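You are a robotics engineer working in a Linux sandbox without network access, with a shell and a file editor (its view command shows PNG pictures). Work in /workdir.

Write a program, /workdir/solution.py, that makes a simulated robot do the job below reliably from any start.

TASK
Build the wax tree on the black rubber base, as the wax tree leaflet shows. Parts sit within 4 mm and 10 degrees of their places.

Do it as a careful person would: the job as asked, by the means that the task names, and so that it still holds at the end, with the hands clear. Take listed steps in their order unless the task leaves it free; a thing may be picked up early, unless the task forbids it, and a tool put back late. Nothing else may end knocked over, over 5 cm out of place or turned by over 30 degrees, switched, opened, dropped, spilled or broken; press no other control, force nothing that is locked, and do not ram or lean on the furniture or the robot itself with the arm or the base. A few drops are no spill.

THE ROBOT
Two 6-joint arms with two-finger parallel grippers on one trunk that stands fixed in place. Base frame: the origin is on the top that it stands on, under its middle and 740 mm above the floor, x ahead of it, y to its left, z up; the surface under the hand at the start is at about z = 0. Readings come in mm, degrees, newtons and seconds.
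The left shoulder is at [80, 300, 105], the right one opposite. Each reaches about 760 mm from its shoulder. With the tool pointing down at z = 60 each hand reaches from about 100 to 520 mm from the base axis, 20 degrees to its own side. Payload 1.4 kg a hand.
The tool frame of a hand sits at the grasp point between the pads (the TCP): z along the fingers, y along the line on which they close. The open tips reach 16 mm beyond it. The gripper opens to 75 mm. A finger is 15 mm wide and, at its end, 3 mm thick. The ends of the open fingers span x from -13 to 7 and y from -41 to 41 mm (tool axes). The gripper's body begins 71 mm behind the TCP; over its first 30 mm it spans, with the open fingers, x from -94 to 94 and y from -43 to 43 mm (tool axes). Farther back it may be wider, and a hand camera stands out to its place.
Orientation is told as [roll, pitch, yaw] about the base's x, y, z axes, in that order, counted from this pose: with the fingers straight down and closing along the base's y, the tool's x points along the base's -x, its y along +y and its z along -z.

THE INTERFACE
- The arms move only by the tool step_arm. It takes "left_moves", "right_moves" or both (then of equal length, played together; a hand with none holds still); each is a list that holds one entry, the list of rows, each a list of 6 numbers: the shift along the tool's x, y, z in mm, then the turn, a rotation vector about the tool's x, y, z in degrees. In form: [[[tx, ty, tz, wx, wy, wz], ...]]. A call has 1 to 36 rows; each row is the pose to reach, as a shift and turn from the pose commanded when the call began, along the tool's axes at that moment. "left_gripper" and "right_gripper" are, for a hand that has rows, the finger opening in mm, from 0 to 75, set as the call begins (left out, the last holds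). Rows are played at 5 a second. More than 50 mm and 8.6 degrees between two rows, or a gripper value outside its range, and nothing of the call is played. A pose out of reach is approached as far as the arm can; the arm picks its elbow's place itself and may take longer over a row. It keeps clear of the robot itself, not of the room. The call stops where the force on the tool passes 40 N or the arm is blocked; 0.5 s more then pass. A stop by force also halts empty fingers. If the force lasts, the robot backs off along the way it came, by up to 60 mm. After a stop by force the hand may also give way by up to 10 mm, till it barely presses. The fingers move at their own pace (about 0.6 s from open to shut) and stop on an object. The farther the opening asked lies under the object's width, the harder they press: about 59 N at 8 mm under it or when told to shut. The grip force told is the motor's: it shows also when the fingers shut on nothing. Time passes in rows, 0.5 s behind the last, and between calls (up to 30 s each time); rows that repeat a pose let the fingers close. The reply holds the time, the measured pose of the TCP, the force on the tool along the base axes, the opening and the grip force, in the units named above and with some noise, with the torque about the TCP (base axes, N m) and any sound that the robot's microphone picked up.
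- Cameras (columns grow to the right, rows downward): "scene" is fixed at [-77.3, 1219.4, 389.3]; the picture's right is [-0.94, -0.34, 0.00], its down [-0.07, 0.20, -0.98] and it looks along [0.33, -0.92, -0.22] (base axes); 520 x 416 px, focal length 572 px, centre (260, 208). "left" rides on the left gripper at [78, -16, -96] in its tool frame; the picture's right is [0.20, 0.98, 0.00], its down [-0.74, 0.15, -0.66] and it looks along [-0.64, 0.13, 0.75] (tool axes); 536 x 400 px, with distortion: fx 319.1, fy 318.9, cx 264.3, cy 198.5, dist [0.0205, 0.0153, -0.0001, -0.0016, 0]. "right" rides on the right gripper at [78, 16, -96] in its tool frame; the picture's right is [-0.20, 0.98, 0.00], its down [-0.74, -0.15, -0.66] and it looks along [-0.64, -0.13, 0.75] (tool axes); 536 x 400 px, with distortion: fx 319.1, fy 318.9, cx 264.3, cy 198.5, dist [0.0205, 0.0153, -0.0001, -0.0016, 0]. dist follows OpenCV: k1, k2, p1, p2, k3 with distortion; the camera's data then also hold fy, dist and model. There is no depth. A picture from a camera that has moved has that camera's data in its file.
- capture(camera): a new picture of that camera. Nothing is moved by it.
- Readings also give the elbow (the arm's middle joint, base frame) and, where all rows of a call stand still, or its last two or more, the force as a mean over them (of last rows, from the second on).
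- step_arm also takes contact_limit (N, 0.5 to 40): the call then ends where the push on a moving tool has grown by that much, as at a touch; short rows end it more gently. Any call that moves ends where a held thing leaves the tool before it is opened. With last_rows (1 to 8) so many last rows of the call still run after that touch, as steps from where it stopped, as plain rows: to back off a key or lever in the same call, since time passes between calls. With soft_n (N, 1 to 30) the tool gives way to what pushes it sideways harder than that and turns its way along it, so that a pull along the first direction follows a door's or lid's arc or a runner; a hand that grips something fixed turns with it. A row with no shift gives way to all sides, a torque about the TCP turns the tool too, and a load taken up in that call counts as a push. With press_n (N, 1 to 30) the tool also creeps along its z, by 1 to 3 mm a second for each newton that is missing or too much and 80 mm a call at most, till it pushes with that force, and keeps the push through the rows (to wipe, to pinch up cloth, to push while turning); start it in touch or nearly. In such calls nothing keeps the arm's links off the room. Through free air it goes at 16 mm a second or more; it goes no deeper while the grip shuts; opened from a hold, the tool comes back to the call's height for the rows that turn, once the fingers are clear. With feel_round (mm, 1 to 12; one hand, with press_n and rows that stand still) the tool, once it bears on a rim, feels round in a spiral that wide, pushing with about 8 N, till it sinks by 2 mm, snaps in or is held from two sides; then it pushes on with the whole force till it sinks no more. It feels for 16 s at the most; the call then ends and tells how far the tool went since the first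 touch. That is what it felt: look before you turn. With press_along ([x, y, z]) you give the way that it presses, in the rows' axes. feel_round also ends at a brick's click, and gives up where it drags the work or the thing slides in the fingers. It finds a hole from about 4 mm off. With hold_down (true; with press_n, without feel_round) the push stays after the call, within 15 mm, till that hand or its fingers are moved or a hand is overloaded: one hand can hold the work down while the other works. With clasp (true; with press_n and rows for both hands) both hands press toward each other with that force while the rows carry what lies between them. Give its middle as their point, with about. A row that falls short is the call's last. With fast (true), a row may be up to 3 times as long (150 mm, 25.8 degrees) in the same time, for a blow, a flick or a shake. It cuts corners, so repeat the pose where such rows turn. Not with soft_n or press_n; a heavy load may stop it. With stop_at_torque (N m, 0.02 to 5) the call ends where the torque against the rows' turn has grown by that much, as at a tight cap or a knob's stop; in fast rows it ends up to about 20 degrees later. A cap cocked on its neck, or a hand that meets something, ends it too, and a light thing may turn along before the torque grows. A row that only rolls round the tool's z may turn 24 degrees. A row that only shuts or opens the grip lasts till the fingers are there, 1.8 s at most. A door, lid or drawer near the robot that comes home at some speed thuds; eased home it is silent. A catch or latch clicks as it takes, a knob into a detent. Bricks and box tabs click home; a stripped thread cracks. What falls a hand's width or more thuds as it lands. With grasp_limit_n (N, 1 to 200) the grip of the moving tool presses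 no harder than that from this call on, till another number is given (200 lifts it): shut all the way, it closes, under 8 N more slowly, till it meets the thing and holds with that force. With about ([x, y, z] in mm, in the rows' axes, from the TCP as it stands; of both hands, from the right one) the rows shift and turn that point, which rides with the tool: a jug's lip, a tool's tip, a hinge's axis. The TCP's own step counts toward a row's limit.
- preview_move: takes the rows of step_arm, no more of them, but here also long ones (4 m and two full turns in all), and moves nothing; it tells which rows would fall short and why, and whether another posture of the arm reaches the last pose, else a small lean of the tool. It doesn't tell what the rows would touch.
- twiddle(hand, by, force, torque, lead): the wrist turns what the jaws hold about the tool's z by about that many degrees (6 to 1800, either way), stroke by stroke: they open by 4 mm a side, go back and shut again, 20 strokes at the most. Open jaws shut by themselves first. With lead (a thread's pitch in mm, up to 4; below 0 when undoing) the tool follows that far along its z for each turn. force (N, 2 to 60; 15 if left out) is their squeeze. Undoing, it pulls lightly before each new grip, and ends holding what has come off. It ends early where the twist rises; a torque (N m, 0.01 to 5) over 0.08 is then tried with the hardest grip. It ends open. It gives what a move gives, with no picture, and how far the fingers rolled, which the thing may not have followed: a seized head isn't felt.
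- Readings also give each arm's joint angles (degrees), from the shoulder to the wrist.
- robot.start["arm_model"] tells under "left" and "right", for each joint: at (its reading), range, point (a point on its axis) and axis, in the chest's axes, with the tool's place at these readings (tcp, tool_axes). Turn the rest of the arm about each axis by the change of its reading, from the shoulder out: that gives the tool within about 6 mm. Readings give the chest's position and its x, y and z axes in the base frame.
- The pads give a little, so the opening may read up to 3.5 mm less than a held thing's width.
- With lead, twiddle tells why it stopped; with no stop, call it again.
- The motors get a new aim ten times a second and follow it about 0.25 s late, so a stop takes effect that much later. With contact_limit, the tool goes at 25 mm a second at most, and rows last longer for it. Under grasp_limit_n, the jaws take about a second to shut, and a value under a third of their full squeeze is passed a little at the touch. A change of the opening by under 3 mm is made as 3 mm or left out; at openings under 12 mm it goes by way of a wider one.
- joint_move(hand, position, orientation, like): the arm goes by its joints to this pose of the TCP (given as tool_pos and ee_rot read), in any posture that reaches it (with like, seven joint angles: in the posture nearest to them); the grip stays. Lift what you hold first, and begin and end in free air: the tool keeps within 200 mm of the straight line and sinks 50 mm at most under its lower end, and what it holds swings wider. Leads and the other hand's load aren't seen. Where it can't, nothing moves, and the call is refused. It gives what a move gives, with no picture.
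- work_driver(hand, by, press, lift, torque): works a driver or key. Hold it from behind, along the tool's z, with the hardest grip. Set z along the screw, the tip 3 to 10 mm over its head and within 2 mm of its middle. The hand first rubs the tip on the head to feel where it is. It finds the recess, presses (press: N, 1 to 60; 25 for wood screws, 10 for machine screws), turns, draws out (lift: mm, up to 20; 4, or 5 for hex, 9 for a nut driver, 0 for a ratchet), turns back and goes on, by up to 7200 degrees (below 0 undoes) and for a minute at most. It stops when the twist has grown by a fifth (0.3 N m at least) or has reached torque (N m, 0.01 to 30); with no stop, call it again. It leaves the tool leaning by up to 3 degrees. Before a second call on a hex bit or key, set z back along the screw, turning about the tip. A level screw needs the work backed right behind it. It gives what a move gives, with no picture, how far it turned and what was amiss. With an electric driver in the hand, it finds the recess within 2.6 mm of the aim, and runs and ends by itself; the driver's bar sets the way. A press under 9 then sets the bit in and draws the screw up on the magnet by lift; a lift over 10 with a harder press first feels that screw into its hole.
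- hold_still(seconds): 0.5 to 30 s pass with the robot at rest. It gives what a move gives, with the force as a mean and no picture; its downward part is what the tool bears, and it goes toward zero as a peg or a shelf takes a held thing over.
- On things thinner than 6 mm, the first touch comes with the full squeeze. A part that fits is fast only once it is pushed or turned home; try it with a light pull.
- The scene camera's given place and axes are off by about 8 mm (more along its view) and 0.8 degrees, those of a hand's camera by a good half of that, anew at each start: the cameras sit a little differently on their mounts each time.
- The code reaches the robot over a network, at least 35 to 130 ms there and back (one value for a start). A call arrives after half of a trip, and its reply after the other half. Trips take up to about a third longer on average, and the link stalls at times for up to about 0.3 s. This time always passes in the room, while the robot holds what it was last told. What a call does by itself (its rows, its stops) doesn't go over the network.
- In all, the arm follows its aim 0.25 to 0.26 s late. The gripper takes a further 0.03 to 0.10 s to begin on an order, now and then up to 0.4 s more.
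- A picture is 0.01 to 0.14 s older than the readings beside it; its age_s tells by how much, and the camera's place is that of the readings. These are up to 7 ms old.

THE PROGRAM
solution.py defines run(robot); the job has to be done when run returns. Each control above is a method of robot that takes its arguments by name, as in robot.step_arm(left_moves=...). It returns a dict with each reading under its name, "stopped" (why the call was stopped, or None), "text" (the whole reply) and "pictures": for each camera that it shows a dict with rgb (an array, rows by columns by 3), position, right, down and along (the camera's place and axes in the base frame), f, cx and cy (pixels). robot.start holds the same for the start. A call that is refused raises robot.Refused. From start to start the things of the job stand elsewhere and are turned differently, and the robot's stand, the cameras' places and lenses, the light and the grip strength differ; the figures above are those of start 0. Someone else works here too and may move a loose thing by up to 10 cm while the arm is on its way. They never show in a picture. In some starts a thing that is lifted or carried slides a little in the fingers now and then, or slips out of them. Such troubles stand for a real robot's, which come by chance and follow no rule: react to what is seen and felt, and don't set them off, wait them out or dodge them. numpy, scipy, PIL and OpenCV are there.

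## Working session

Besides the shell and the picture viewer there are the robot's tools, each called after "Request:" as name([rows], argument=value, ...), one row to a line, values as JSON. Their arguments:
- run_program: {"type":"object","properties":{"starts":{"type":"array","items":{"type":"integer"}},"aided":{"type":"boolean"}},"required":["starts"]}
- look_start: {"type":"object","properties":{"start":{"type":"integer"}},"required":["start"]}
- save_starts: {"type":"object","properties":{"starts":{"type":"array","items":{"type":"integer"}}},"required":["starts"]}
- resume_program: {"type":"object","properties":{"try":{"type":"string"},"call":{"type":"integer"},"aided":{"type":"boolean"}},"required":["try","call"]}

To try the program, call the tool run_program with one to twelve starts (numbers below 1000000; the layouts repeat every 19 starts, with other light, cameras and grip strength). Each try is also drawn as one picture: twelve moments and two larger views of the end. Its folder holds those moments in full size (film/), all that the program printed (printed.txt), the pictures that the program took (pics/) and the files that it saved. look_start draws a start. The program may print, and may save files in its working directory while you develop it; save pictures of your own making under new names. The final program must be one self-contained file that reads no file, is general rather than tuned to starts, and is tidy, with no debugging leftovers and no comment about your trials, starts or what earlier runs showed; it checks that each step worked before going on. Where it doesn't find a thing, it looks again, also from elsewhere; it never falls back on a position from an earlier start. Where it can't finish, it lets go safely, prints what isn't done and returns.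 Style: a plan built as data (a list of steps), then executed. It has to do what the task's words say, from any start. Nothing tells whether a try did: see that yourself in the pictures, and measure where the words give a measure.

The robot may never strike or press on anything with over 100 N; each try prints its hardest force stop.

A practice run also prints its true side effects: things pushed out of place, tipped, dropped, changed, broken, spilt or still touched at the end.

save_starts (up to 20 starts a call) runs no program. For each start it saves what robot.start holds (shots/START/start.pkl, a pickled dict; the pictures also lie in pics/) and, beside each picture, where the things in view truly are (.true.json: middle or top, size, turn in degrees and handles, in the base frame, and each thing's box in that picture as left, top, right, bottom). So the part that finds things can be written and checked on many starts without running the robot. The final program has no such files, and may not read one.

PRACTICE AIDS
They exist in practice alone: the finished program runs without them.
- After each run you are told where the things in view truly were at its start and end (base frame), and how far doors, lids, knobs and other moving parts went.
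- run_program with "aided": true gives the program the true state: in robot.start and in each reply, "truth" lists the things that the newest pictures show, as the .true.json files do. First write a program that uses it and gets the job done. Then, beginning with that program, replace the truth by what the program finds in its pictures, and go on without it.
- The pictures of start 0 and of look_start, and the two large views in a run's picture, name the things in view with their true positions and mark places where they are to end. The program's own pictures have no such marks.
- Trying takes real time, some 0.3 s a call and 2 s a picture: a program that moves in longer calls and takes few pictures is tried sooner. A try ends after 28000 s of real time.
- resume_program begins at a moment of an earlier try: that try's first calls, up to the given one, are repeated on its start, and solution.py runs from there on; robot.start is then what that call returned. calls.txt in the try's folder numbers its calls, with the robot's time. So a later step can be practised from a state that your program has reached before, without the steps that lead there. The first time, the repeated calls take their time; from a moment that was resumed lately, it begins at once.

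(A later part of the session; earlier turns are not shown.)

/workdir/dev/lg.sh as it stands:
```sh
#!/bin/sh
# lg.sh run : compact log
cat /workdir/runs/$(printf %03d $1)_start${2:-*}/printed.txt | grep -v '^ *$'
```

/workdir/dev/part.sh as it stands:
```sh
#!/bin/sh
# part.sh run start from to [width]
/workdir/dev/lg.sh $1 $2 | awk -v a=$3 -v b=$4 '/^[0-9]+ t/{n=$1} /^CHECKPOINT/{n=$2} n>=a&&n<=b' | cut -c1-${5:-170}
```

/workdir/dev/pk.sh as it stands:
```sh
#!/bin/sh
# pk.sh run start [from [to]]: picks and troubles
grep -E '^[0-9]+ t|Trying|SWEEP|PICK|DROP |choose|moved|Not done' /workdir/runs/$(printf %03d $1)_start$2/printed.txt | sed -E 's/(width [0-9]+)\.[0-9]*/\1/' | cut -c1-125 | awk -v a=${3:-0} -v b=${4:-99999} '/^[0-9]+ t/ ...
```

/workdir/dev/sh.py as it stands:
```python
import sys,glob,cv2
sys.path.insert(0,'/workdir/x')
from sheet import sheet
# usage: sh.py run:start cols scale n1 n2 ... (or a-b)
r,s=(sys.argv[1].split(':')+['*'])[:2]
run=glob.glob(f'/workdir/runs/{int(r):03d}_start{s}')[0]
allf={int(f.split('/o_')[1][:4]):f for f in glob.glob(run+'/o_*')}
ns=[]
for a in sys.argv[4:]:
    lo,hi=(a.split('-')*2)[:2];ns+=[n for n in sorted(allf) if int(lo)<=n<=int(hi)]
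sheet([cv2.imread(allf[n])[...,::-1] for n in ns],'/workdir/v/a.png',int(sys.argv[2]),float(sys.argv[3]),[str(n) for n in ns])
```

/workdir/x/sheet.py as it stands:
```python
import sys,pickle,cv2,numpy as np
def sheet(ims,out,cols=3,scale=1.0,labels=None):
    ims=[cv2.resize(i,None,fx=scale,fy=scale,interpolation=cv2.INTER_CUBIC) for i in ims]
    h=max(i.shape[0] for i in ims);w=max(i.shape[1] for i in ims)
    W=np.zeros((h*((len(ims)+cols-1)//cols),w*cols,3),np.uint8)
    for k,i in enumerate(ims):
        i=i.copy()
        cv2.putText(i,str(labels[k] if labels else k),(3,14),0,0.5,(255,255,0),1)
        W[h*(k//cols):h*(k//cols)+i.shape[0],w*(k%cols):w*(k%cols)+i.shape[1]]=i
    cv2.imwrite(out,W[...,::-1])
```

View /workdir/runs/082_start142/film.png

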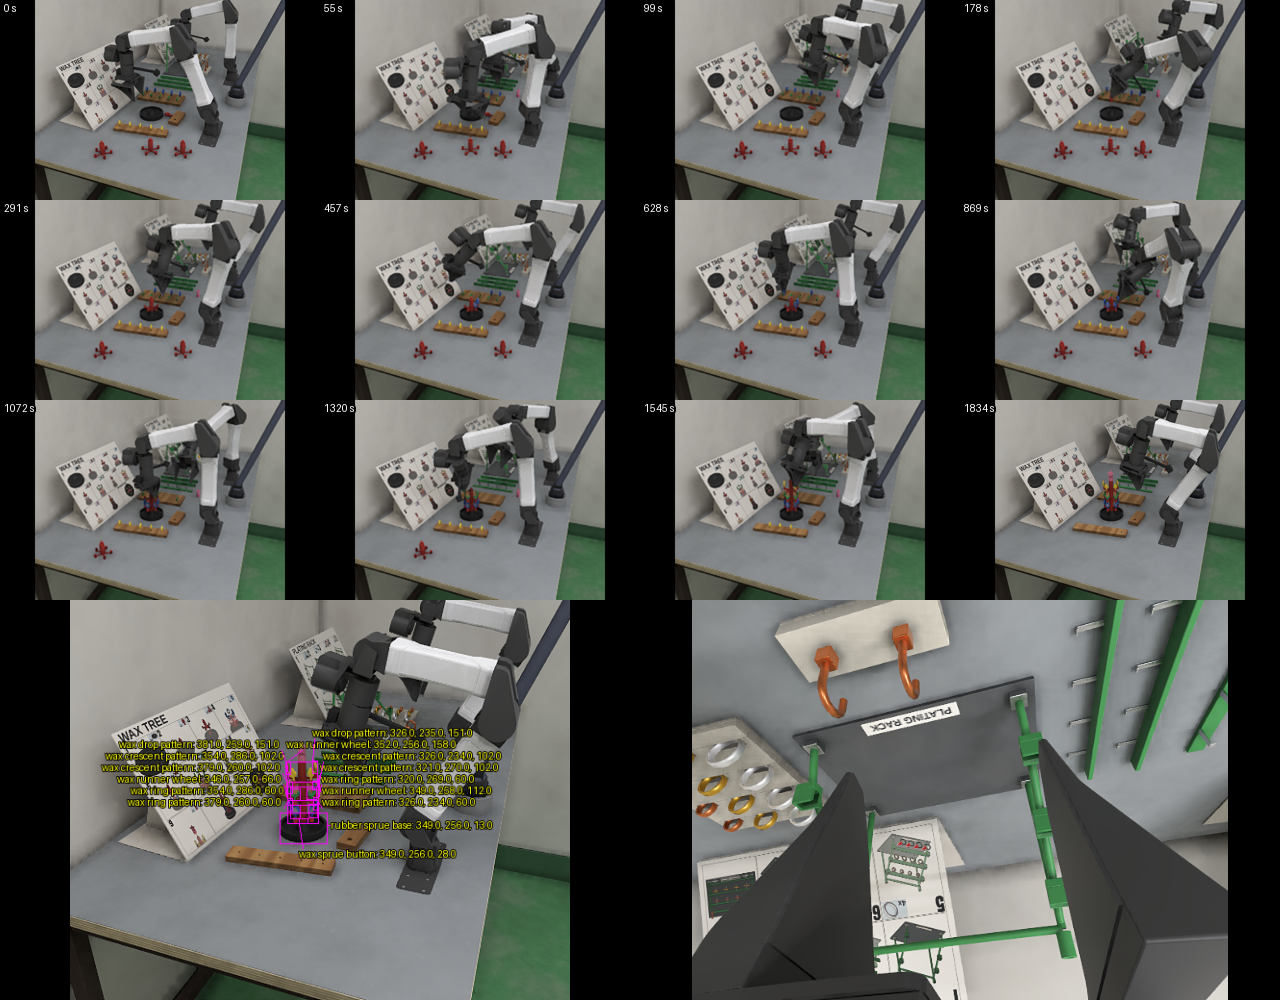

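```bash
cd /workdir && sh dev/part.sh 82 142 252 300 150 | grep -v 'nudge\|error'; OMP_NUM_THREADS=1 python dev/sh.py 82:142 4 0.6 255-285
```

```text
253 t395.8 look r ri*0.97/71/1 ri0.94/54/4 ri0.95/21/1 ba0.87/61/18 cr0.98/42/8 cr1.00/43/3 le1.00/51/3 cr1.00/44/1 cr1.00/45/4 wh0.94/67/2 cr1.00/55/
in hand [ 0.21  0.04  0.52 -0.35 -0.51 -0.39]
      glide right [34. 33. 72. 67. 32.  3.] err [ 0.    0.01 -0.09 -0.09 -0.16 -0.17] [336.   1. 101.] F [-1.7 -0.5 -0.4]
      glide right [28. 46. 68. 84. 31. 49.] err [ 0.07  0.01 -0.12  0.1  -0.17 -0.09] [333. -26.  64.] F [-0.6  1.1 -0.5]
257 t404.4 look r ri*0.93/69/11 ri0.98/53/2
      glide right [28. 52. 68. 83. 31. 49.] err [ 0.06 -1.05 -0.7   0.89  0.01 -0.  ] [333. -25.  32.] F [1.5 0.8 2.6]
      grip (np.float64(11.1),) 10.9 0.2
      grip (np.float64(19.8),) 20.1 0.0
      glide right [26. 47. 68. 82. 31. 47.] err [-0.05  0.71  0.23 -0.24  0.02 -0.25] [345. -35.  47.] F [-0.3  0.1 -0.9]
      glide right [26. 42. 68. 84. 31. 47.] err [-0.03  0.27 -0.06  0.14  0.   -0.03] [344. -35.  82.] F [ 1.4  1.  -0.3]
263 t413.1 look r ri0.99/82/3 ri1.00/31/1 cr1.00/30/1
   !! DROP 263 ring edge [306.29  -9.67   7.46]
Trying again: dropped on purpose.
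265 t414.1 look l wh0.94/69/1 ba1.00/77/0 ri0.97/69/2 dr1.00/23/2 ri0.97/35/2 dr0.96/23/1 cr1.00/20/1 dr1.00/23/1 cr0.97/32/0 dr0.90/21/1 cr0.91/34/1 
267 t415.2 look r ri1.00/31/1 cr1.00/30/1 0.99/77/0 NEW ['ring(306.0,-9.4,6.5 y163 l86.4 e1 m0)']
      glide right [50.  9. 81. 80. -4. 24.] err [ 0.13  0.29 -0.21  0.11  0.16  0.22] [246. -55. 177.] F [0.7 1.5 0.9]
269 t420.6 look r wh0.94/34/1 ri1.00/42/2 ri0.98/52/2 cr1.00/33/3 cr1.00/33/1 cr0.96/26/1 cr0.89/19/0 ri0.98/61/5
CHECKPOINT 269
TREE bu -0/0 | wh -0/0 | ri +2/0 +1/7
choose cost 99 relay 13.5 s
PICK 269 left ring(306.5,-9.4,10.5 y-21 l91.2 e2 m0) width 6.132774507762804 tilt 106
      glide right [ 48. -28. 110.  84.   0.  -0.] err [-0.13 -0.33  0.14  0.14  0.12  0.06] [ 152. -191.  188.] F [-0.7 -0.8 -0.2]
      glide right [  0. -44. 110.  84.  -2.   2.] err [ 0.25 -0.1   0.03  0.11 -0.26  0.38] [ 171. -301.  217.] F [-0.5  0.6  1. ]
      glide right [ -0. -28. 110.  84.   0.   0.] err [ 0.07  0.32  0.06  0.39 -0.   -0.08] [ 201. -298.  187.] F [ 0.2 -1.   0.5]
      glide left [-50.  30.  75.  61.   3. -19.] err [-0.01 -0.36  0.26 -0.42  0.13 -0.26] [327. -24.  83.] F [-1.1  0.5  0.1]
274 t440.4 look l ri1.00/47/2 ri0.90/77/1 le1.00/22/1
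      glide left [-50.  30.  82.  53.   3. -19.] err [-0.07 -0.38 -0.17  0.26  0.18 -0.11] [327. -24.  55.] F [ 0.1 -0.2  0.7]
276 t442.4 look l ri1.00/55/1 ri0.90/83/2
      glide left [-50.  31.  87.  47.   4. -19.] err [-0.   -0.26  0.26 -0.18  0.15 -0.26] [327. -23.  23.] F [ 0.4 -0.2  0.4]
278 t445.5 look l ri0.98/94/1
280 t446.7 look l ri0.96/103/0
282 t447.9 look l ri0.96/106/0
      grip (0,) 7.5 41.2
284 t449.7 look l ri*0.95/65/0~5
      glide left [-50.  29.  78.  58.   4. -19.] err [ 0.14 -0.03  0.25 -0.09 -0.06  0.11] [327. -23.  75.] F [0.2 0.6 0. ]
286 t452.3 look l ri*0.97/68/2 ri1.00/61/4 le1.00/18/0
in hand [ 1.47  0.12  0.86 -0.47  0.61  0.59]
      glide left [ -3.  -8. 109.  37.   5. -48.] err [ 0.13  0.13  0.11 -0.68  0.14 -0.01] [432. 266. 175.] F [0.5 0.8 0.5]
      glide left [ 44. -14. 140.  16.   6. -78.] err [-0.03 -0.12  0.04 -0.37  0.23 -0.08] [311. 514.  66.] F [-1.2 -0.2 -0.2]
289 t461.4 look l ri*0.94/80/2 wh0.98/123/3
      glide left [ 44.  -8. 147.   3.   7. -78.] err [ 0.1  -0.1   0.48 -0.62 -0.14  0.03] [310. 512.  20.] F [-0.6 -0.6 -1.1]
      grip (np.float64(10.8),) 10.5 0.0
      grip (np.float64(19.5),) 19.4 0.0
      glide left [ 43. -15. 147.  10.   7. -79.] err [ 0.15  0.02  0.1  -0.01 -0.14  0.1 ] [301. 500.  41.] F [-0.3 -0.1 -0.4]
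      glide left [ 44. -19. 141.  20.   7. -79.] err [-0.06 -0.22  0.18  0.06  0.08 -0.12] [301. 500.  75.] F [ 0.4  0.2 -1.2]
295 t469.9 look l wh0.97/108/1 wh1.00/28/1
      glide left [ 44. -22. 134.  30.   7. -79.] err [-0.13 -0.34  0.1  -0.25  0.14 -0.11] [301. 501. 117.] F [0.8 0.4 0.1]
      glide left [ 40.  -5. 108.  71.  -7.  48.] err [ 0.06 -0.   -0.01  0.06 -0.08 -0.05] [242. 469. 127.] F [-1.  -0.8  0.6]
298 t479.1 look l wh0.93/41/1 ba1.00/47/1 wh0.89/36/0 dr1.00/30/3 dr1.00/30/1 dr1.00/21/0 dr1.00/26/2 dr1.00/23/2 0.86/74/0 NEW ['ring(321.0,487.2,0.9
      glide left [ 36.  -5. 108.  67.   0.   0.] err [ 0.13  0.04 -0.13  0.13 -0.26  0.32] [258. 446. 128.] F [-0.1 -0.5  0. ]
300 t482.9 look l dr1.00/31/0 wh0.91/115/0 dr1.00/32/1 dr1.00/28/1 dr1.00/27/1 ri0.84/85/1
CHECKPOINT 300
TREE bu +0/0 | wh +0/0 | ri +2/0 +1/7
choose cost 17  5.3 s
PICK 300 left ring(324.9,236.3,41.0 y139 l0.4 e10 m0) width 6 tilt 40
      glide left [ -3. -22. 124.  46. -23.  29.] err [-0.02 -0.18  0.19 -0.54  0.35 -0.18] [321. 242. 140.] F [-0.9 -1.5 -0.3]
```

View /workdir/v/a.png

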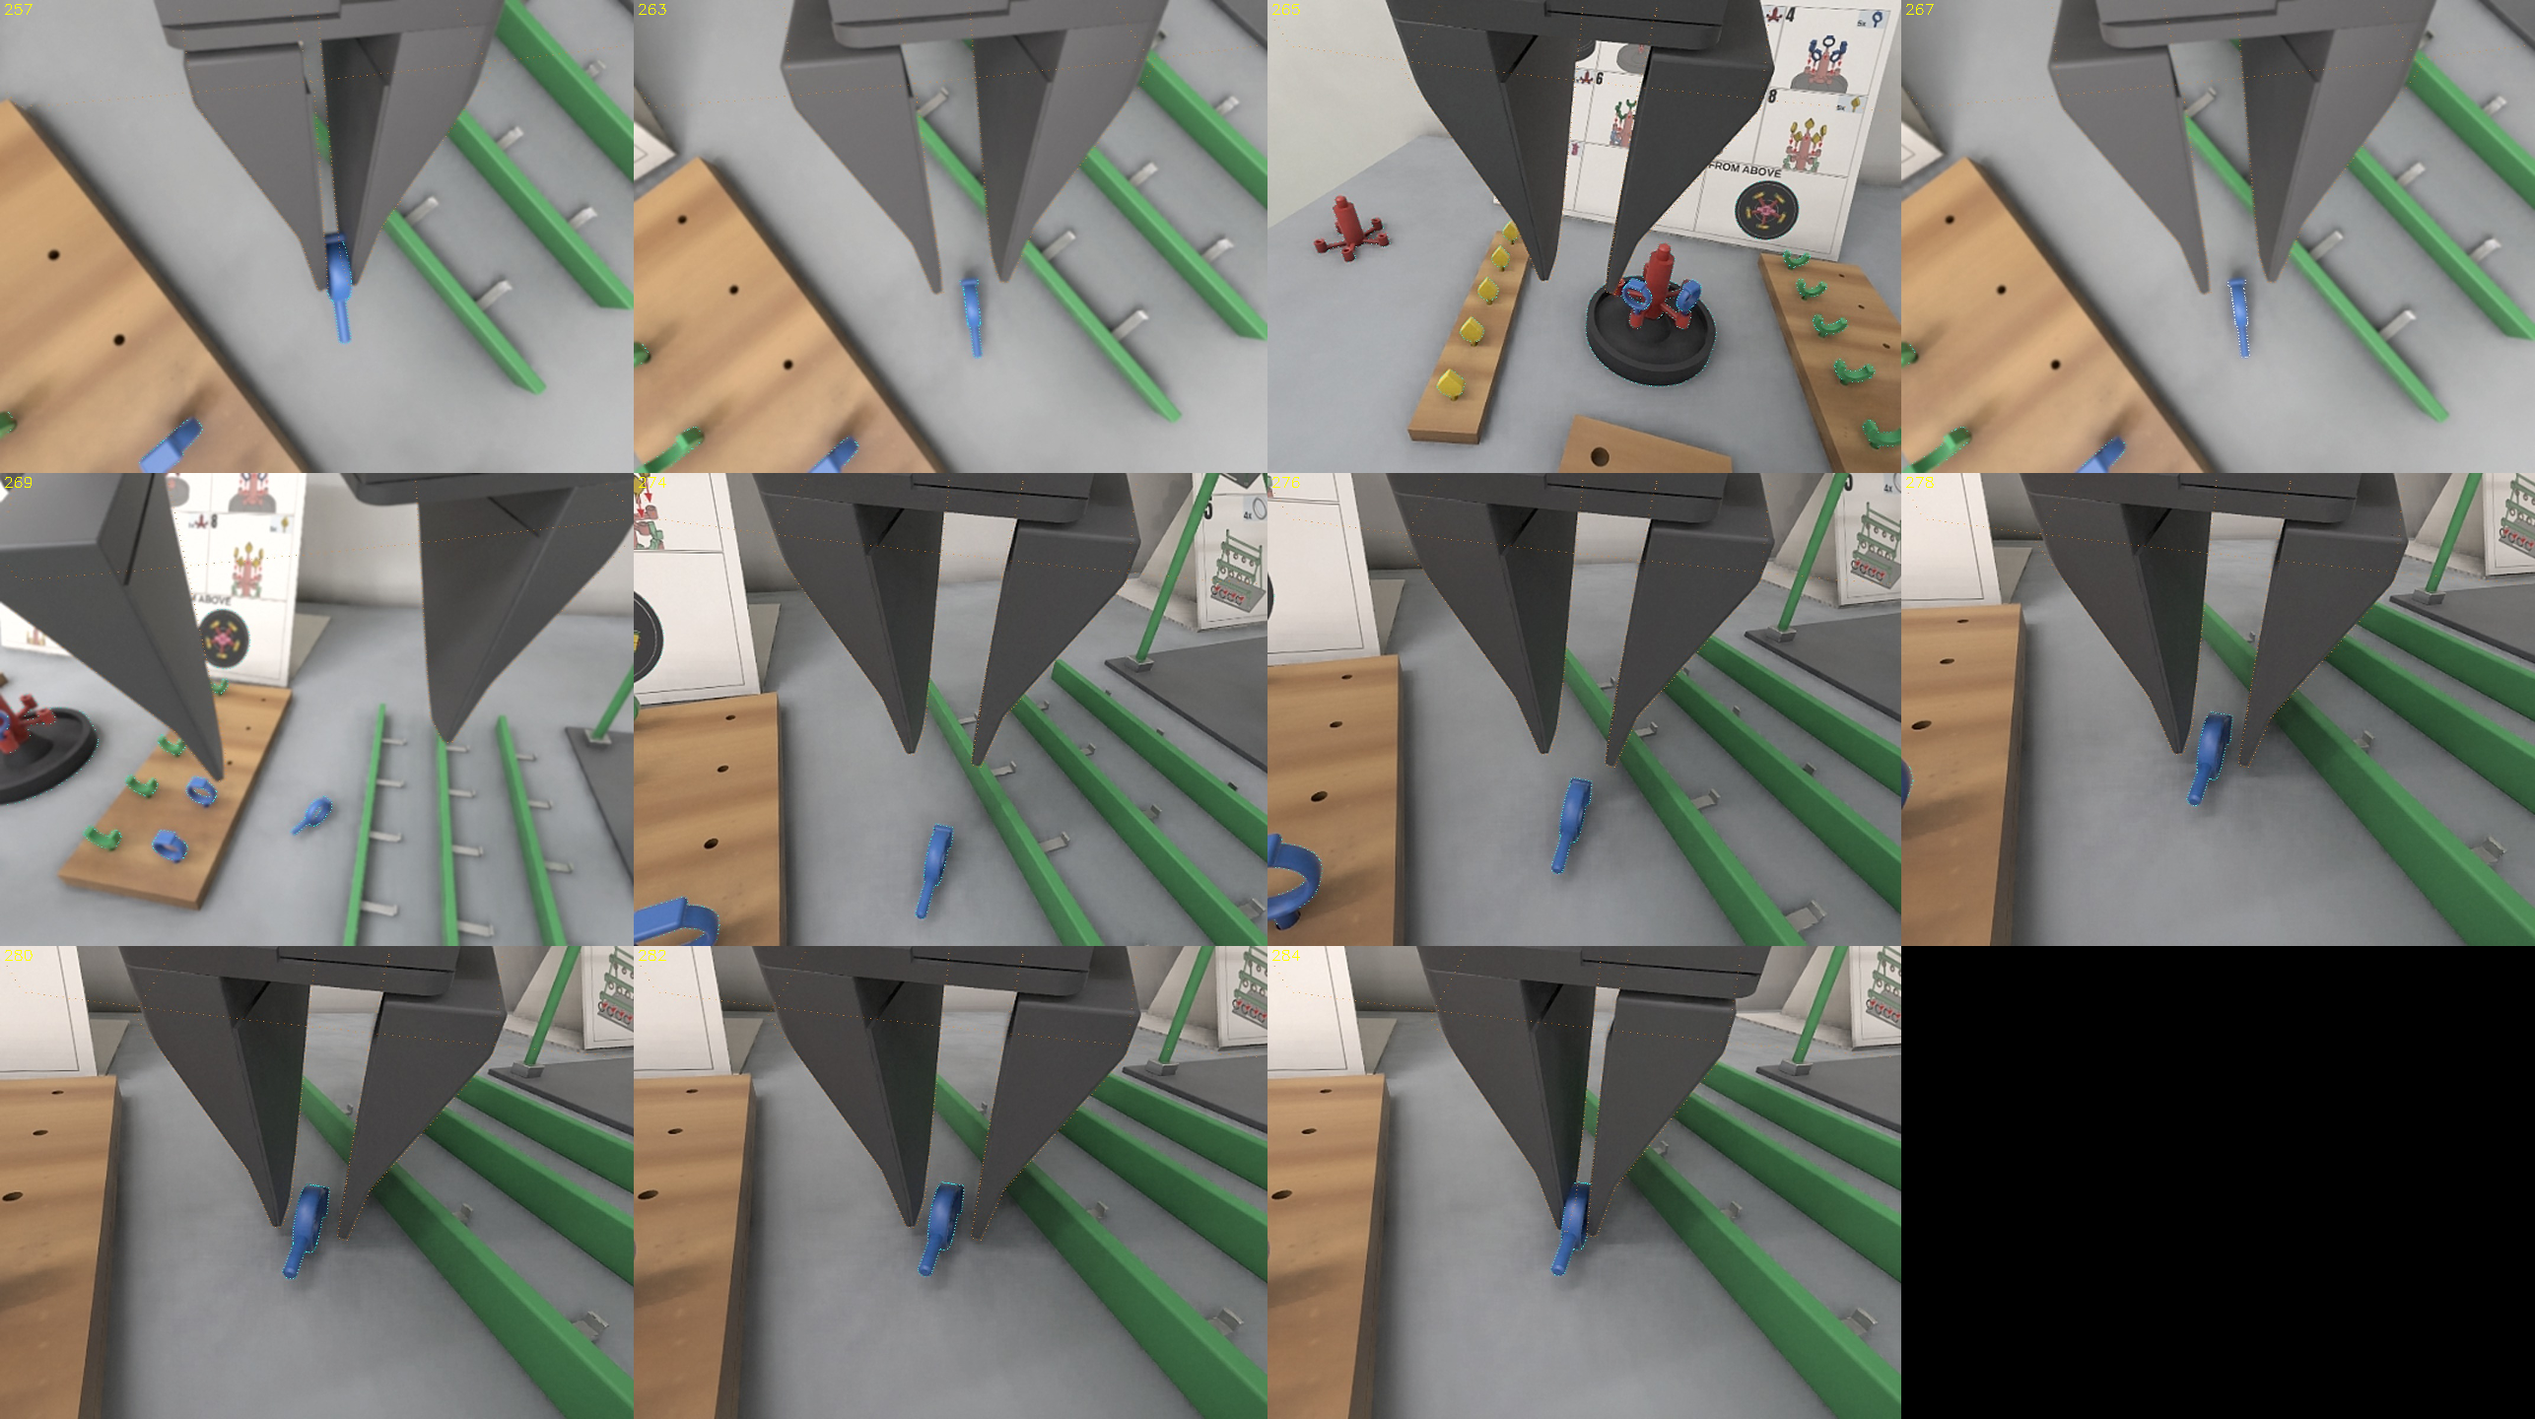

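```bash
cd /workdir && sh dev/pk.sh 82 178; sh dev/pk.sh 82 175; sed -n '/^class Ground/,/^class World/p' src/g_world.py
```

```text
PICK 29 left button(162.8,200.6,0.0 y0 l0.0 e2 m0) width 19 tilt 5 9 0.8
PICK 73 left wheel(225.9,349.1,-0.0 y-1 l0.1 e4 m0) width 19 tilt 20 5 5.6
89    !! DROP 90 wheel [259.28 324.57  63.73] 
89 Trying again: dropped on purpose. 
PICK 98 left wheel(254.5,327.5,0.0 y4 l0.1 e2 m0) width 19 tilt 20 4 6.5
PICK 141 left ring(199.9,-143.0,5.0 y106 l0.2 e3 m0) width 6 tilt 25 11 0.4
PICK 179 right ring(376.9,-91.2,5.1 y106 l0.5 e5 m0) width 6 tilt 25 11 0.1
PICK 228 left ring(243.8,-129.8,5.0 y106 l0.2 e8 m0) width 6 tilt 45 10 0.1
244 Trying again: the ring sits badly in the hand. 
PICK 280 right ring(288.1,-116.5,5.0 y106 l0.3 e12 m0) width 6 tilt 25 10 0.0
PICK 342 right ring(332.2,-103.8,5.1 y106 l0.4 e11 m0) width 6 tilt 45 10 0.1
365    !! DROP 365 ring edge [ 317.09 -188.11    7.42] 
365 Trying again: dropped on purpose. 
PICK 372 right ring(317.1,-188.6,7.5 y155 l81.0 e2 m0) width 7 tilt 81 55 relay
PICK 397 right ring(210.7,-213.3,2.1 y103 l82.0 e2 m0) width 22 tilt 54 42 6.5
PICK 440 left wheel(409.1,82.5,-0.0 y23 l0.1 e15 m0) width 19 tilt 25 6 0.6
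PICK 477 right crescent(362.7,-43.2,4.9 y106 l0.3 e13 m0) width 6 tilt 30 14 0.5
PICK 542 right crescent(318.3,-55.8,5.0 y106 l0.3 e11 m0) width 6 tilt 30 13 0.1
PICK 586 right crescent(274.0,-68.6,5.0 y106 l0.4 e16 m0) width 6 tilt 30 13 0.1
PICK 625 left crescent(185.8,-93.6,4.9 y106 l0.2 e11 m0) width 6 tilt 30 12 0.0
PICK 672 right crescent(230.0,-81.1,4.9 y106 l0.3 e15 m0) width 6 tilt 45 12 0.0
689 Trying again: the right arm fell short. 
703 Trying again: the right arm fell short. 
713 Trying again: the right arm fell short. 
723 Trying again: the right arm fell short. 
733 Trying again: the right arm fell short. 
PICK 753 right crescent(191.8,-457.4,2.4 y48 l90.6 e2 m0) width 22 tilt 91 100 relay
770 Trying again: the fingers did not close on the crescent. 
PICK 778 right crescent(190.7,-456.3,3.6 y49 l88.5 e3 m0) width 22 tilt 114 104 relay
PICK 801 left crescent(290.1,35.6,86.7 y-8 l0.3 e18 m0) width 6 tilt 40 23 8.0
PICK 843 left wheel(294.6,68.7,83.5 y40 l0.1 e22 m0) width 19 tilt 25 
PICK 882 left wheel(294.9,68.3,84.0 y34 l0.6 e23 m0) width 19 tilt 30 
PICK 908 right crescent(80.7,-505.8,2.9 y49 l90.3 e5 m0) width 23 tilt 64 51 6.8
914 Trying again: the right arm fell short. 
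PICK 921 right crescent(79.1,-504.9,4.3 y49 l90.1 e6 m0) width 23 tilt 64 88 6.2
935 Trying again: the right arm does not reach its goal. 
PICK 943 right crescent(78.7,-504.6,4.9 y49 l89.3 e6 m0) width 27 tilt 89 109 relay
967 Trying again: the right arm fell short. 
PICK 984 right crescent(3.0,-505.9,2.8 y19 l87.9 e7 m0) width 23 tilt 62 51 6.0
PICK 1034 left crescent(323.4,56.0,86.6 y80 l0.4 e25 m0) width 6 tilt 40 
PICK 1057 left crescent(280.1,94.8,86.6 y-159 l0.5 e23 m0) width 6 tilt 35 
PICK 1077 left wheel(492.9,360.6,-0.0 y-5 l0.0 e3 m0) width 19 tilt 30 8 0.1
PICK 1128 left drop(272.3,220.2,5.0 y79 l0.4 e14 m0) width 6 tilt 40 22 0.1
PICK 1173 left drop(317.4,211.2,5.0 y79 l0.4 e12 m0) width 6 tilt 30 12 0.1
1187 Trying again: stopped in row 19 (left hand): the held thing left the tool; the commanded pose is now the measured one. 
1204    !! SWEEP 1204 drop(272.9,191.0,1.9 y-29 l76.6 e2 m0) (163, 'left', array([281., 192.,  18.]), array([187., 192.,  18.]), 2 
PICK 1244 left drop(360.8,202.2,5.2 y79 l0.2 e15 m0) width 6 tilt 30 13 0.1
PICK 1313 left drop(226.1,229.5,5.2 y78 l0.3 e17 m0) width 6 tilt 30 11 0.0
PICK 1362 left drop(217.7,206.3,-0.0 y-8 l72.4 e2 m0) width 18 tilt 83 63 relay
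PICK 1388 left drop(243.9,323.3,3.0 y45 l93.0 e2 m0) width 17 tilt 93 51 relay
PICK 1410 left drop(249.0,171.2,3.9 y-45 l93.0 e4 m0) width 17 tilt 65 45 4.9
PICK 1451 left drop(405.9,193.0,5.3 y78 l0.3 e15 m0) width 6 tilt 50 11 0.0
1475    !! DROP 1475 drop edge [391.53 356.65   2.68] 
1475 Trying again: dropped on purpose. 
PICK 1482 left drop(391.6,355.9,2.2 y87 l71.8 e2 m0) width 6 tilt 39 20 4.1
PICK 1536 left star(340.6,295.4,0.1 y163 l0.1 e16 m0) width 7 tilt 30 7 0.0
1599 Not done: set the rings into the first wheel. 
PICK 65 left button(315.2,587.9,-0.0 y0 l0.1 e4 m0) width 19 tilt 20 6 0.4
PICK 109 left wheel(309.8,516.1,-0.1 y10 l0.0 e5 m0) width 19 tilt 25 4 6.3
124    !! DROP 125 wheel [319.32 497.73  53.78] 
124 Trying again: dropped on purpose. 
PICK 133 left wheel(323.5,499.8,0.0 y11 l0.1 e2 m0) width 19 tilt 25 4 2.8
PICK 173 left ring(434.1,60.5,5.1 y99 l0.5 e5 m0) width 6 tilt 25 10 0.1
PICK 215 left ring(388.5,53.4,5.0 y99 l0.4 e8 m0) width 6 tilt 25 9 0.1
PICK 259 right ring(342.8,45.9,5.0 y99 l0.2 e8 m0) width 6 tilt 50 8 0.1
282    !! DROP 282 ring edge [151.13 -36.33   6.47] 
282 Trying again: dropped on purpose. 
PICK 288 left ring(151.3,-36.2,10.1 y-149 l89.3 e2 m0) width 6 tilt 53 54 12.2
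312 Trying again: the ring sits badly in the hand. 
PICK 341 left ring(297.7,38.6,4.9 y99 l0.0 e9 m0) width 6 tilt 25 8 0.0
PICK 384 left ring(252.6,31.4,4.9 y99 l0.3 e7 m0) width 6 tilt 45 8 0.0
399 Trying again: the ring sits badly in the hand. 
PICK 426 left ring(362.0,264.5,41.1 y-164 l7.8 e12 m0) width 6 tilt 6 
PICK 439 left ring(400.2,219.3,41.2 y-101 l6.8 e8 m0) width 6 tilt 18 
447 Trying again: the left arm does not reach that far. 
PICK 454 left ring(359.9,263.5,42.0 y-165 l2.2 e14 m0) width 6 tilt 36 
PICK 478 left ring(401.5,220.9,41.1 y-90 l0.5 e11 m0) width 6 tilt 15 
PICK 499 left ring(343.0,233.5,41.1 y101 l8.1 e19 m0) width 6 tilt 7 
PICK 510 left ring(367.1,205.0,41.2 y160 l7.4 e17 m0) width 6 tilt 47 
PICK 533 left ring(360.7,264.0,40.5 y-167 l1.5 e18 m0) width 6 tilt 1 
PICK 552 left ring(343.7,231.3,40.7 y107 l6.7 e21 m0) width 6 tilt 27 
PICK 571 left ring(395.6,258.0,40.9 y147 l1.4 e15 m0) width 6 tilt 11 
PICK 594 left ring(369.6,206.4,41.1 y-177 l7.2 e18 m0) width 6 tilt 6 
610 Trying again: the left hand does not come to rest at its goal. 
PICK 615 left ring(356.4,262.4,40.8 y-110 l5.9 e21 m0) width 6 tilt -6 
631 Trying again: the left hand does not come to rest at its goal. 
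PICK 636 left ring(403.0,224.9,41.3 y-99 l6.8 e15 m0) width 6 tilt 22 
PICK 657 left wheel(30.1,465.5,-0.0 y2 l0.1 e2 m0) width 19 tilt 20 5 0.2
PICK 699 left crescent(426.3,109.8,4.9 y99 l0.2 e13 m0) width 6 tilt 5 16 0.1
PICK 743 left crescent(380.8,102.4,5.0 y99 l0.3 e14 m0) width 6 tilt 5 14 0.1
PICK 790 left crescent(335.4,95.1,5.0 y99 l0.3 e13 m0) width 6 tilt -0 16 0.1
PICK 836 left crescent(244.8,80.3,4.8 y99 l0.2 e12 m0) width 6 tilt 25 12 0.0
PICK 877 left crescent(290.0,87.7,4.9 y99 l0.3 e15 m0) width 6 tilt 45 10 0.0
904    !! DROP 904 crescent edge [233.62 500.53   6.07] 
904 Trying again: dropped on purpose. 
PICK 910 left crescent(233.9,500.2,2.2 y-30 l67.0 e2 m0) width 6 tilt 39 11 8.2
PICK 952 left wheel(440.6,570.6,0.1 y50 l0.1 e7 m0) width 19 tilt 30 9 0.1
PICK 999 left drop(160.8,402.4,5.1 y82 l0.9 e5 m0) width 6 tilt -25 42 0.1
1010 Trying again: stopped in row 8 (left hand): the held thing left the tool; the commanded pose is now the measured one. 
PICK 1068 left drop(343.5,376.1,4.9 y82 l0.4 e12 m0) width 17 tilt 15 32 0.1
PICK 1148 left drop(206.7,396.5,5.1 y81 l0.2 e9 m0) width 6 tilt 20 10 0.1
PICK 1235 left drop(298.2,383.1,4.7 y82 l0.3 e11 m0) width 6 tilt 30 9 0.0
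PICK 1308 left drop(252.5,389.8,4.8 y81 l0.2 e13 m0) width 6 tilt 30 9 0.0
1460 Trying again: no way is seen to set the drops into the third wheel. 
1585 Trying again: no way is seen to set the drops into the third wheel. 
1705 Trying again: no way is seen to set the drops into the third wheel. 
PICK 1727 left star(150.8,179.4,0.4 y53 l0.2 e11 m0) width 7 tilt 20 10 0.0
1768 Not done: set the drops into the third wheel. 
class Ground:
    """A map of where the table has been seen to be bare. Elsewhere there may be boards, blocks and bars."""

    CELL, CLUTTER = 4, 18
    XS, YS = np.arange(0, 680, CELL), np.arange(-520, 760, CELL)
    POINTS = grid(XS, YS, [0])

    def __init__(self):
        self.bare, self.margins = np.zeros(len(self.POINTS)), np.full(len(self.POINTS), -np.inf)
        self.end = FEET['left'][1] + 70  # how far to the left it is known to bear things; the wall beyond looks just like it

    def note(self, picture, camera, hidden):
        seen = carry(inv(camera), self.POINTS)
        pixels, far = picture.pixels(seen), norm(seen, axis=1)
        shown = picture.shows(pixels, 1) & (seen[:, 2] > 1) & (far < min(2.5 * camera[2, 3], 450))
        column, row = pixels[shown].round().astype(int).T
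        grey = picture.grey[row, column]
        # A low view misses the bare spots behind things.
        trust = 0.5 * (1 - hidden[row, column]) * np.where(grey, 1, (camera[2, 3] / far[shown]) ** 3)
        self.bare[shown] += trust * (grey - self.bare[shown])
        bare = np.uint8(self.bare > 0.3).reshape(len(self.XS), -1)
        outside, inside = (cv2.distanceTransform(mask, cv2.DIST_L2, 5).ravel() for mask in (bare, 1 - bare))
        self.margins = self.CELL * (outside - inside)

    def margin(self, points):
        """How far the table is bare round each point."""
        cells = ((points - self.POINTS[0]) / self.CELL).round().astype(int)
        return self.margins[np.ravel_multi_index((cells[..., 0], cells[..., 1]), (len(self.XS), len(self.YS)), 'clip')]

    def height(self, points, berths):
        """How high each point has to be to give the clutter a berth."""
        return np.interp(self.margin(points) - berths, (-8, 12), (1, 0)) * (self.CLUTTER + berths / 3)


class World:
```

```bash
cd /workdir && sh dev/part.sh 82 142 452 490 130 | grep -v 'nudge\|error'; echo; sh dev/part.sh 82 142 842 890 130 | grep -v 'nudge\|error'; OMP_NUM_THREADS=1 python dev/sh.py 82:142 6 0.4 453-484 843-884
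```

```text
455 t676.3 look r ri*0.95/64/5 st0.91/70/4
      glide right [ 40.  31. 107.  74.  25.  30.] err [ 0.16 -1.49 -0.86  2.61 -0.13  0.02] [169. -88.  35.] F [-1.1 -1.1  7.9]
      grip (np.float64(10.8),) 10.5 0.0
      grip (np.float64(19.5),) 19.7 0.2
      glide right [ 38.  30. 100.  82.  24.  28.] err [ 0.1  -0.09  0.05  0.08  0.04 -0.16] [184. -87.  56.] F [ 0.3 -0.7  0.1]
      glide right [ 38.  22. 100.  85.  24.  28.] err [-0.03 -0.04  0.04  0.17 -0.04 -0.08] [183. -88.  92.] F [-0.3  0.   0.4]
461 t684.8 look r st0.92/59/3 ri0.98/62/3
   !! DROP 461 ring edge [136.29 -85.61   6.2 ]
Trying again: dropped on purpose.
463 t685.8 look l wh0.99/127/0 ri0.95/42/1 ri0.98/60/1 ri0.86/85/2 ri0.96/78/2 le1.00/69/1 cr0.98/49/3 cr1.00/32/1 cr1.00/30/1 cr1
465 t687.1 look r st0.93/61/1 0.97/71/0 NEW ['ring(136.6,-85.5,9.0 y1 l91.5 e1 m0)']
      glide right [ 60.  -8. 112.  80.  -3. -39.] err [-0.15  0.03  0.08 -0.07  0.24 -0.1 ] [ 180. -156.  127.] F [ 0.3 -0.4  0.9]
467 t693.2 look r st0.96/50/1 ri0.92/78/1
CHECKPOINT 467
TREE bu -0/0 | wh -2/1 | ri +2/3 +4/1 -2/1 +36/7
choose cost 95 relay 6.9 s
PICK 467 left ring(136.7,-85.5,10.7 y11 l92.4 e2 m0) width 6.198384281035928 tilt 92
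      glide right [ 54. -28. 110.  84.   0.  -0.] err [ 0.05  0.16 -0.13  0.01  0.11 -0.06] [ 140. -178.  187.] F [-0.6  0.6  0.2]
      glide right [-30. -43. 110.  84.   0.   0.] err [-0.41 -0.3  -0.04 -0.12 -0.8   1.11] [ 158. -360.  217.] F [-0.5  0.  -0.4]
      glide right [-30. -28. 110.  84.   0.   0.] err [-0.22  0.01  0.01  0.01  0.2  -0.21] [ 183. -371.  187.] F [1.5 0.9 0.4]
      glide left [ -2.   9.  84.  83. -24.  80.] err [-0.04 -0.09 -0.17 -0.22  0.02 -0.01] [379. 265. 170.] F [ 0.9 -1.  -0.1]
      glide left [-68.  32.  71.  76.  -1. -71.] err [-0.08 -0.31 -0.11 -0.13  0.05  0.19] [162. -88.  85.] F [-0.7  0.5 -0.1]
473 t717.7 look l ri0.87/75/3 st0.97/66/1 cr1.00/40/1 cr1.00/34/1 cr1.00/17/2
      glide left [-69.  33.  78.  69.  -0. -70.] err [ 0.05  0.06 -0.37  0.58  0.08 -0.26] [163. -86.  52.] F [ 0.5 -1.2 -0.4]
475 t719.8 look l ri0.99/84/2 st0.99/79/3 cr0.97/33/1 cr0.95/22/1
      glide left [-69.  34.  83.  63.  -0. -70.] err [-0.02  0.06 -0.33  0.5   0.07 -0.02] [163. -85.  23.] F [0.  1.1 0. ]
477 t722.9 look l ri0.91/100/2 st0.92/97/2
479 t724.1 look l ri0.88/104/3 st0.92/99/2
      grip (0,) 7.5 41.0
481 t725.9 look l ri*0.93/75/1~5 st0.93/100/2
      glide left [-69.  33.  73.  75.  -0. -70.] err [ 0.08  0.01 -0.02 -0.13 -0.03  0.19] [163. -87.  74.] F [ 0.4  0.1 -0.3]
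483 t728.5 look l ri*0.97/68/2 st0.99/74/2 cr0.97/34/1 cr1.00/33/0 cr1.00/21/1
in hand [-0.62 -0.2  -0.55 -1.05 -0.49 -3.05]
      glide left [ -8.  -3. 105.  47.  -6. -70.] err [-0.12  0.11  0.13 -0.69 -0.08 -0.24] [411. 188. 171.] F [0.5 0.2 0. ]
      glide left [ 52. -10. 137.  19. -12. -70.] err [-0.26 -0.13 -0.03 -0.25  0.1  -0.21] [313. 504.  64.] F [ 0.3 -0.3  0.5]
486 t737.8 look l ri*0.99/74/1 wh0.96/170/1
      glide left [ 52.  -4. 144.   6. -12. -71.] err [-0.04  0.01 -0.08 -0.36 -0.03  0.15] [313. 505.  20.] F [0.2 0.3 0.6]
      grip (np.float64(10.8),) 10.5 0.0
      grip (np.float64(19.5),) 19.4 0.2
      glide left [ 53. -10. 143.  13. -12. -69.] err [-0.04  0.15 -0.17  0.4   0.06  0.17] [300. 498.  41.] F [ 0.7  1.1 -0.7]
      glide left [ 53. -14. 137.  23. -12. -69.] err [-0.13 -0.08  0.03  0.31  0.08 -0.11] [299. 497.  75.] F [ 1.   0.2 -0.8]

846 t1230.1 look r cr*1.00/36/6 st0.93/70/2
      glide right [ 40.  30. 108.  72.  24.  32.] err [ 0.06 -1.26 -0.72  2.52  0.18 -0.11] [167. -89.  33.] F [ 0.3  1.6 10.5]
      grip (np.float64(8.7),) 9.5 0.3
      grip (np.float64(17.4),) 17.0 0.1
      glide right [ 39.  29. 101.  81.  24.  30.] err [ 0.01 -0.05 -0.11  0.25 -0.04  0.01] [182. -88.  54.] F [0.3 1.  0.5]
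      glide right [ 39.  21. 101.  84.  24.  30.] err [-0.04  0.45 -0.27  0.3  -0.02  0.01] [182. -88.  89.] F [ 1.1  0.8 -0.4]
852 t1238.5 look r st0.95/64/1 cr0.86/65/6
   !! DROP 852 crescent edge [141.01 -87.02   6.48]
Trying again: dropped on purpose.
854 t1239.4 look l wh1.00/24/1 wh0.94/31/1 ba1.00/36/0 cr0.95/21/1 dr1.00/25/0 ri0.92/63/1 cr0.86/36/0 dr1.00/24/0 ri1.00/33/1 dr1
856 t1240.6 look r st0.94/64/1 1.00/57/0 NEW ['crescent(140.4,-87.5,-3.7 y178 l64.6 e1 m0)']
      glide right [58.  8. 96. 81.  2. 20.] err [ 0.07  0.53 -0.08  0.15  0.23  0.1 ] [170. -75. 125.] F [-0.4 -0.1 -0.4]
858 t1244.8 look r st0.96/27/1
      glide right [ 65.   5.  99.  79.  -3. -41.] err [ 0.06  0.17  0.29 -0.02 -0.1   0.21] [193. -93. 125.] F [ 0.2 -0.1 -0.2]
860 t1249.7 look r st0.98/60/2 0.98/49/0 NEW ['crescent(140.3,-86.0,-1.0 y179 l66.3 e1 m0)']
      glide right [ 71. -17. 119.  83.   0.   0.] err [-0.04  0.01 -0.01  0.09 -0.02 -0.4 ] [  98. -176.  126.] F [-0.2 -0.1 -0.4]
862 t1253.8 look r st0.87/46/3
      glide right [ 58.  -5. 109.  80.   2.  19.] err [-0.2  -0.09  0.31 -0.05  0.15 -0.34] [ 139. -128.  126.] F [ 0.1 -0.5  0. ]
864 t1257.5 look r 0.98/48/0 NEW ['crescent(140.8,-86.3,0.3 y180 l67.3 e1 m0)']
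      glide right [ 56. -16. 105.  82.   4. -23.] err [-0.07  0.04  0.13 -0.15  0.03  0.14] [ 164. -148.  176.] F [-0.2  0.2  0. ]
866 t1261.4 look r st0.98/43/1 cr0.83/46/0
CHECKPOINT 866
TREE bu -0/0 | wh -2/0 | ri -4/0 -4/7 -2/0 +2/0 +1/5 | wh +0/0 | cr +0/0 -2/0 +1/0 +2/6
choose cost 24  7.6 s
PICK 866 left crescent(140.6,-86.3,0.6 y-180 l67.9 e2 m0) width 6 tilt 39
      glide right [ 28. -37. 108.  83.   2. -12.] err [ 0.32  0.05  0.04  0.31 -0.09  0.16] [ 177. -236.  218.] F [-0.3 -1.   0.2]
      glide right [ -0. -43. 110.  84.   0.   0.] err [-0.01 -0.26  0.18 -0.02 -0.03  0.09] [ 174. -298.  217.] F [-0.6  0.   0.6]
      glide right [ -0. -28. 110.  84.   0.   0.] err [-0.15  0.18  0.08  0.2   0.32 -0.31] [ 201. -297.  187.] F [ 0.8 -0.3  0.2]
      glide left [-60.  41.  65.  82. -25. -56.] err [ 0.05 -0.21  0.08 -0.66  0.02 -0.07] [165. -90.  82.] F [-0.7  1.1 -0.2]
871 t1288.0 look l st0.98/63/3 cr0.98/90/2
      glide left [-60.  46.  64.  83. -25. -55.] err [ 0.11 -0.07  0.3  -0.13 -0.16  0.35] [163. -87.  52.] F [-0.6  0.2 -0.1]
873 t1289.8 look l st0.99/79/2 cr0.90/82/2
      glide left [-60.  52.  62.  83. -25. -55.] err [ 0.   -0.26  0.19 -0.16  0.1   0.03] [163. -88.  24.] F [ 0.5 -0.8  0.5]
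875 t1292.6 look l cr0.87/85/1 st0.99/86/1
877 t1294.3 look l cr0.86/86/8 st0.98/85/1
      grip (0,) 5.4 33.0
879 t1296.6 look l cr*1.00/34/3 st0.99/87/1
      glide left [-60.  43.  63.  85. -25. -56.] err [ 0.11  0.05 -0.12  0.19 -0.04  0.04] [163. -88.  78.] F [ 0.9 -0.6  0. ]
881 t1299.2 look l cr*1.00/34/1 st0.99/67/1
in hand [-0.9   1.06  2.07  2.96 -0.16  2.48]
      glide left [  7.   2.  86.  83. -39.  84.] err [-0.   -0.22  0.48 -0.73 -0.08 -0.34] [373. 271. 210.] F [ 1.1  0.1 -0.6]
      glide left [  7.   8.  88.  82. -39.  84.] err [ 0.06  0.03  0.3  -0.08 -0.05  0.26] [373. 272. 169.] F [0.1 0.  0.2]
884 t1307.2 look l wh0.95/120/3 cr1.00/40/2 0.97/41/698 cr*0.97/41/8 cr1.00/30/1 cr0.97/65/6 cr1.00/33/3 ri1.00/14/1 le1.00/65/2 s
      in seat [-0.74  2.69 48.17 -0.08 -2.04  0.33] sd [0.88 0.19 0.31] on [346.03 257.29  83.69  -0.04   0.17  61.58]
      glide right [ -0. -43. 110.  84.  -0.   0.] err [ 0.39 -0.31 -0.1   0.05 -0.07  0.03] [ 173. -297.  218.] F [-1.  -2.  -0.2]
      glide right [ 55. -28. 110.  84.   0.   0.] err [ 0.03 -0.09 -0.02  0.11  0.58 -0.6 ] [ 136. -178.  187.] F [ 0.  -0.7 -1.5]
      glide right [64. 24. 58. 58.  0.  0.] err [-0.03 -0.15 -0.03 -0.33  0.11  0.7 ] [267. 136. 225.] F [-0.1  1.6  0.9]
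888 t1317.8 look l wh0.97/117/2 cr0.97/38/1 cr*0.97/41/1 cr1.00/29/1 cr0.96/69/4 cr0.97/35/3 ri1.00/17/1 le1.00/65/1 st0.97/37/1
      in seat [-1.03  2.6  48.02 -0.23 -1.9   0.59] sd [0.71 0.15 0.25] on [346.03 257.29  83.69  -0.01   0.14  61.6 ]
889 t1317.8 look r wh0.94/93/1 wh0.89/62/4 cr0.95/44/2 cr0.97/35/2 ri0.96/70/5 le1.00/30/1 cr*0.90/39/4 cr0.98/43/1 ri0.96/25/1 ri
      in seat [-0.22  2.77 48.31 -0.   -2.7   1.63] sd [0.22 0.1  0.11] on [346.03 257.26  83.67   0.01   0.13  61.59]
      glide left [  9.   8.  97.  75. -42.  89.] err [-0.04 -0.04  0.22 -0.05  0.36 -0.29] [374. 274. 134.] F [ 0.6 -0.6 -1.3]
```

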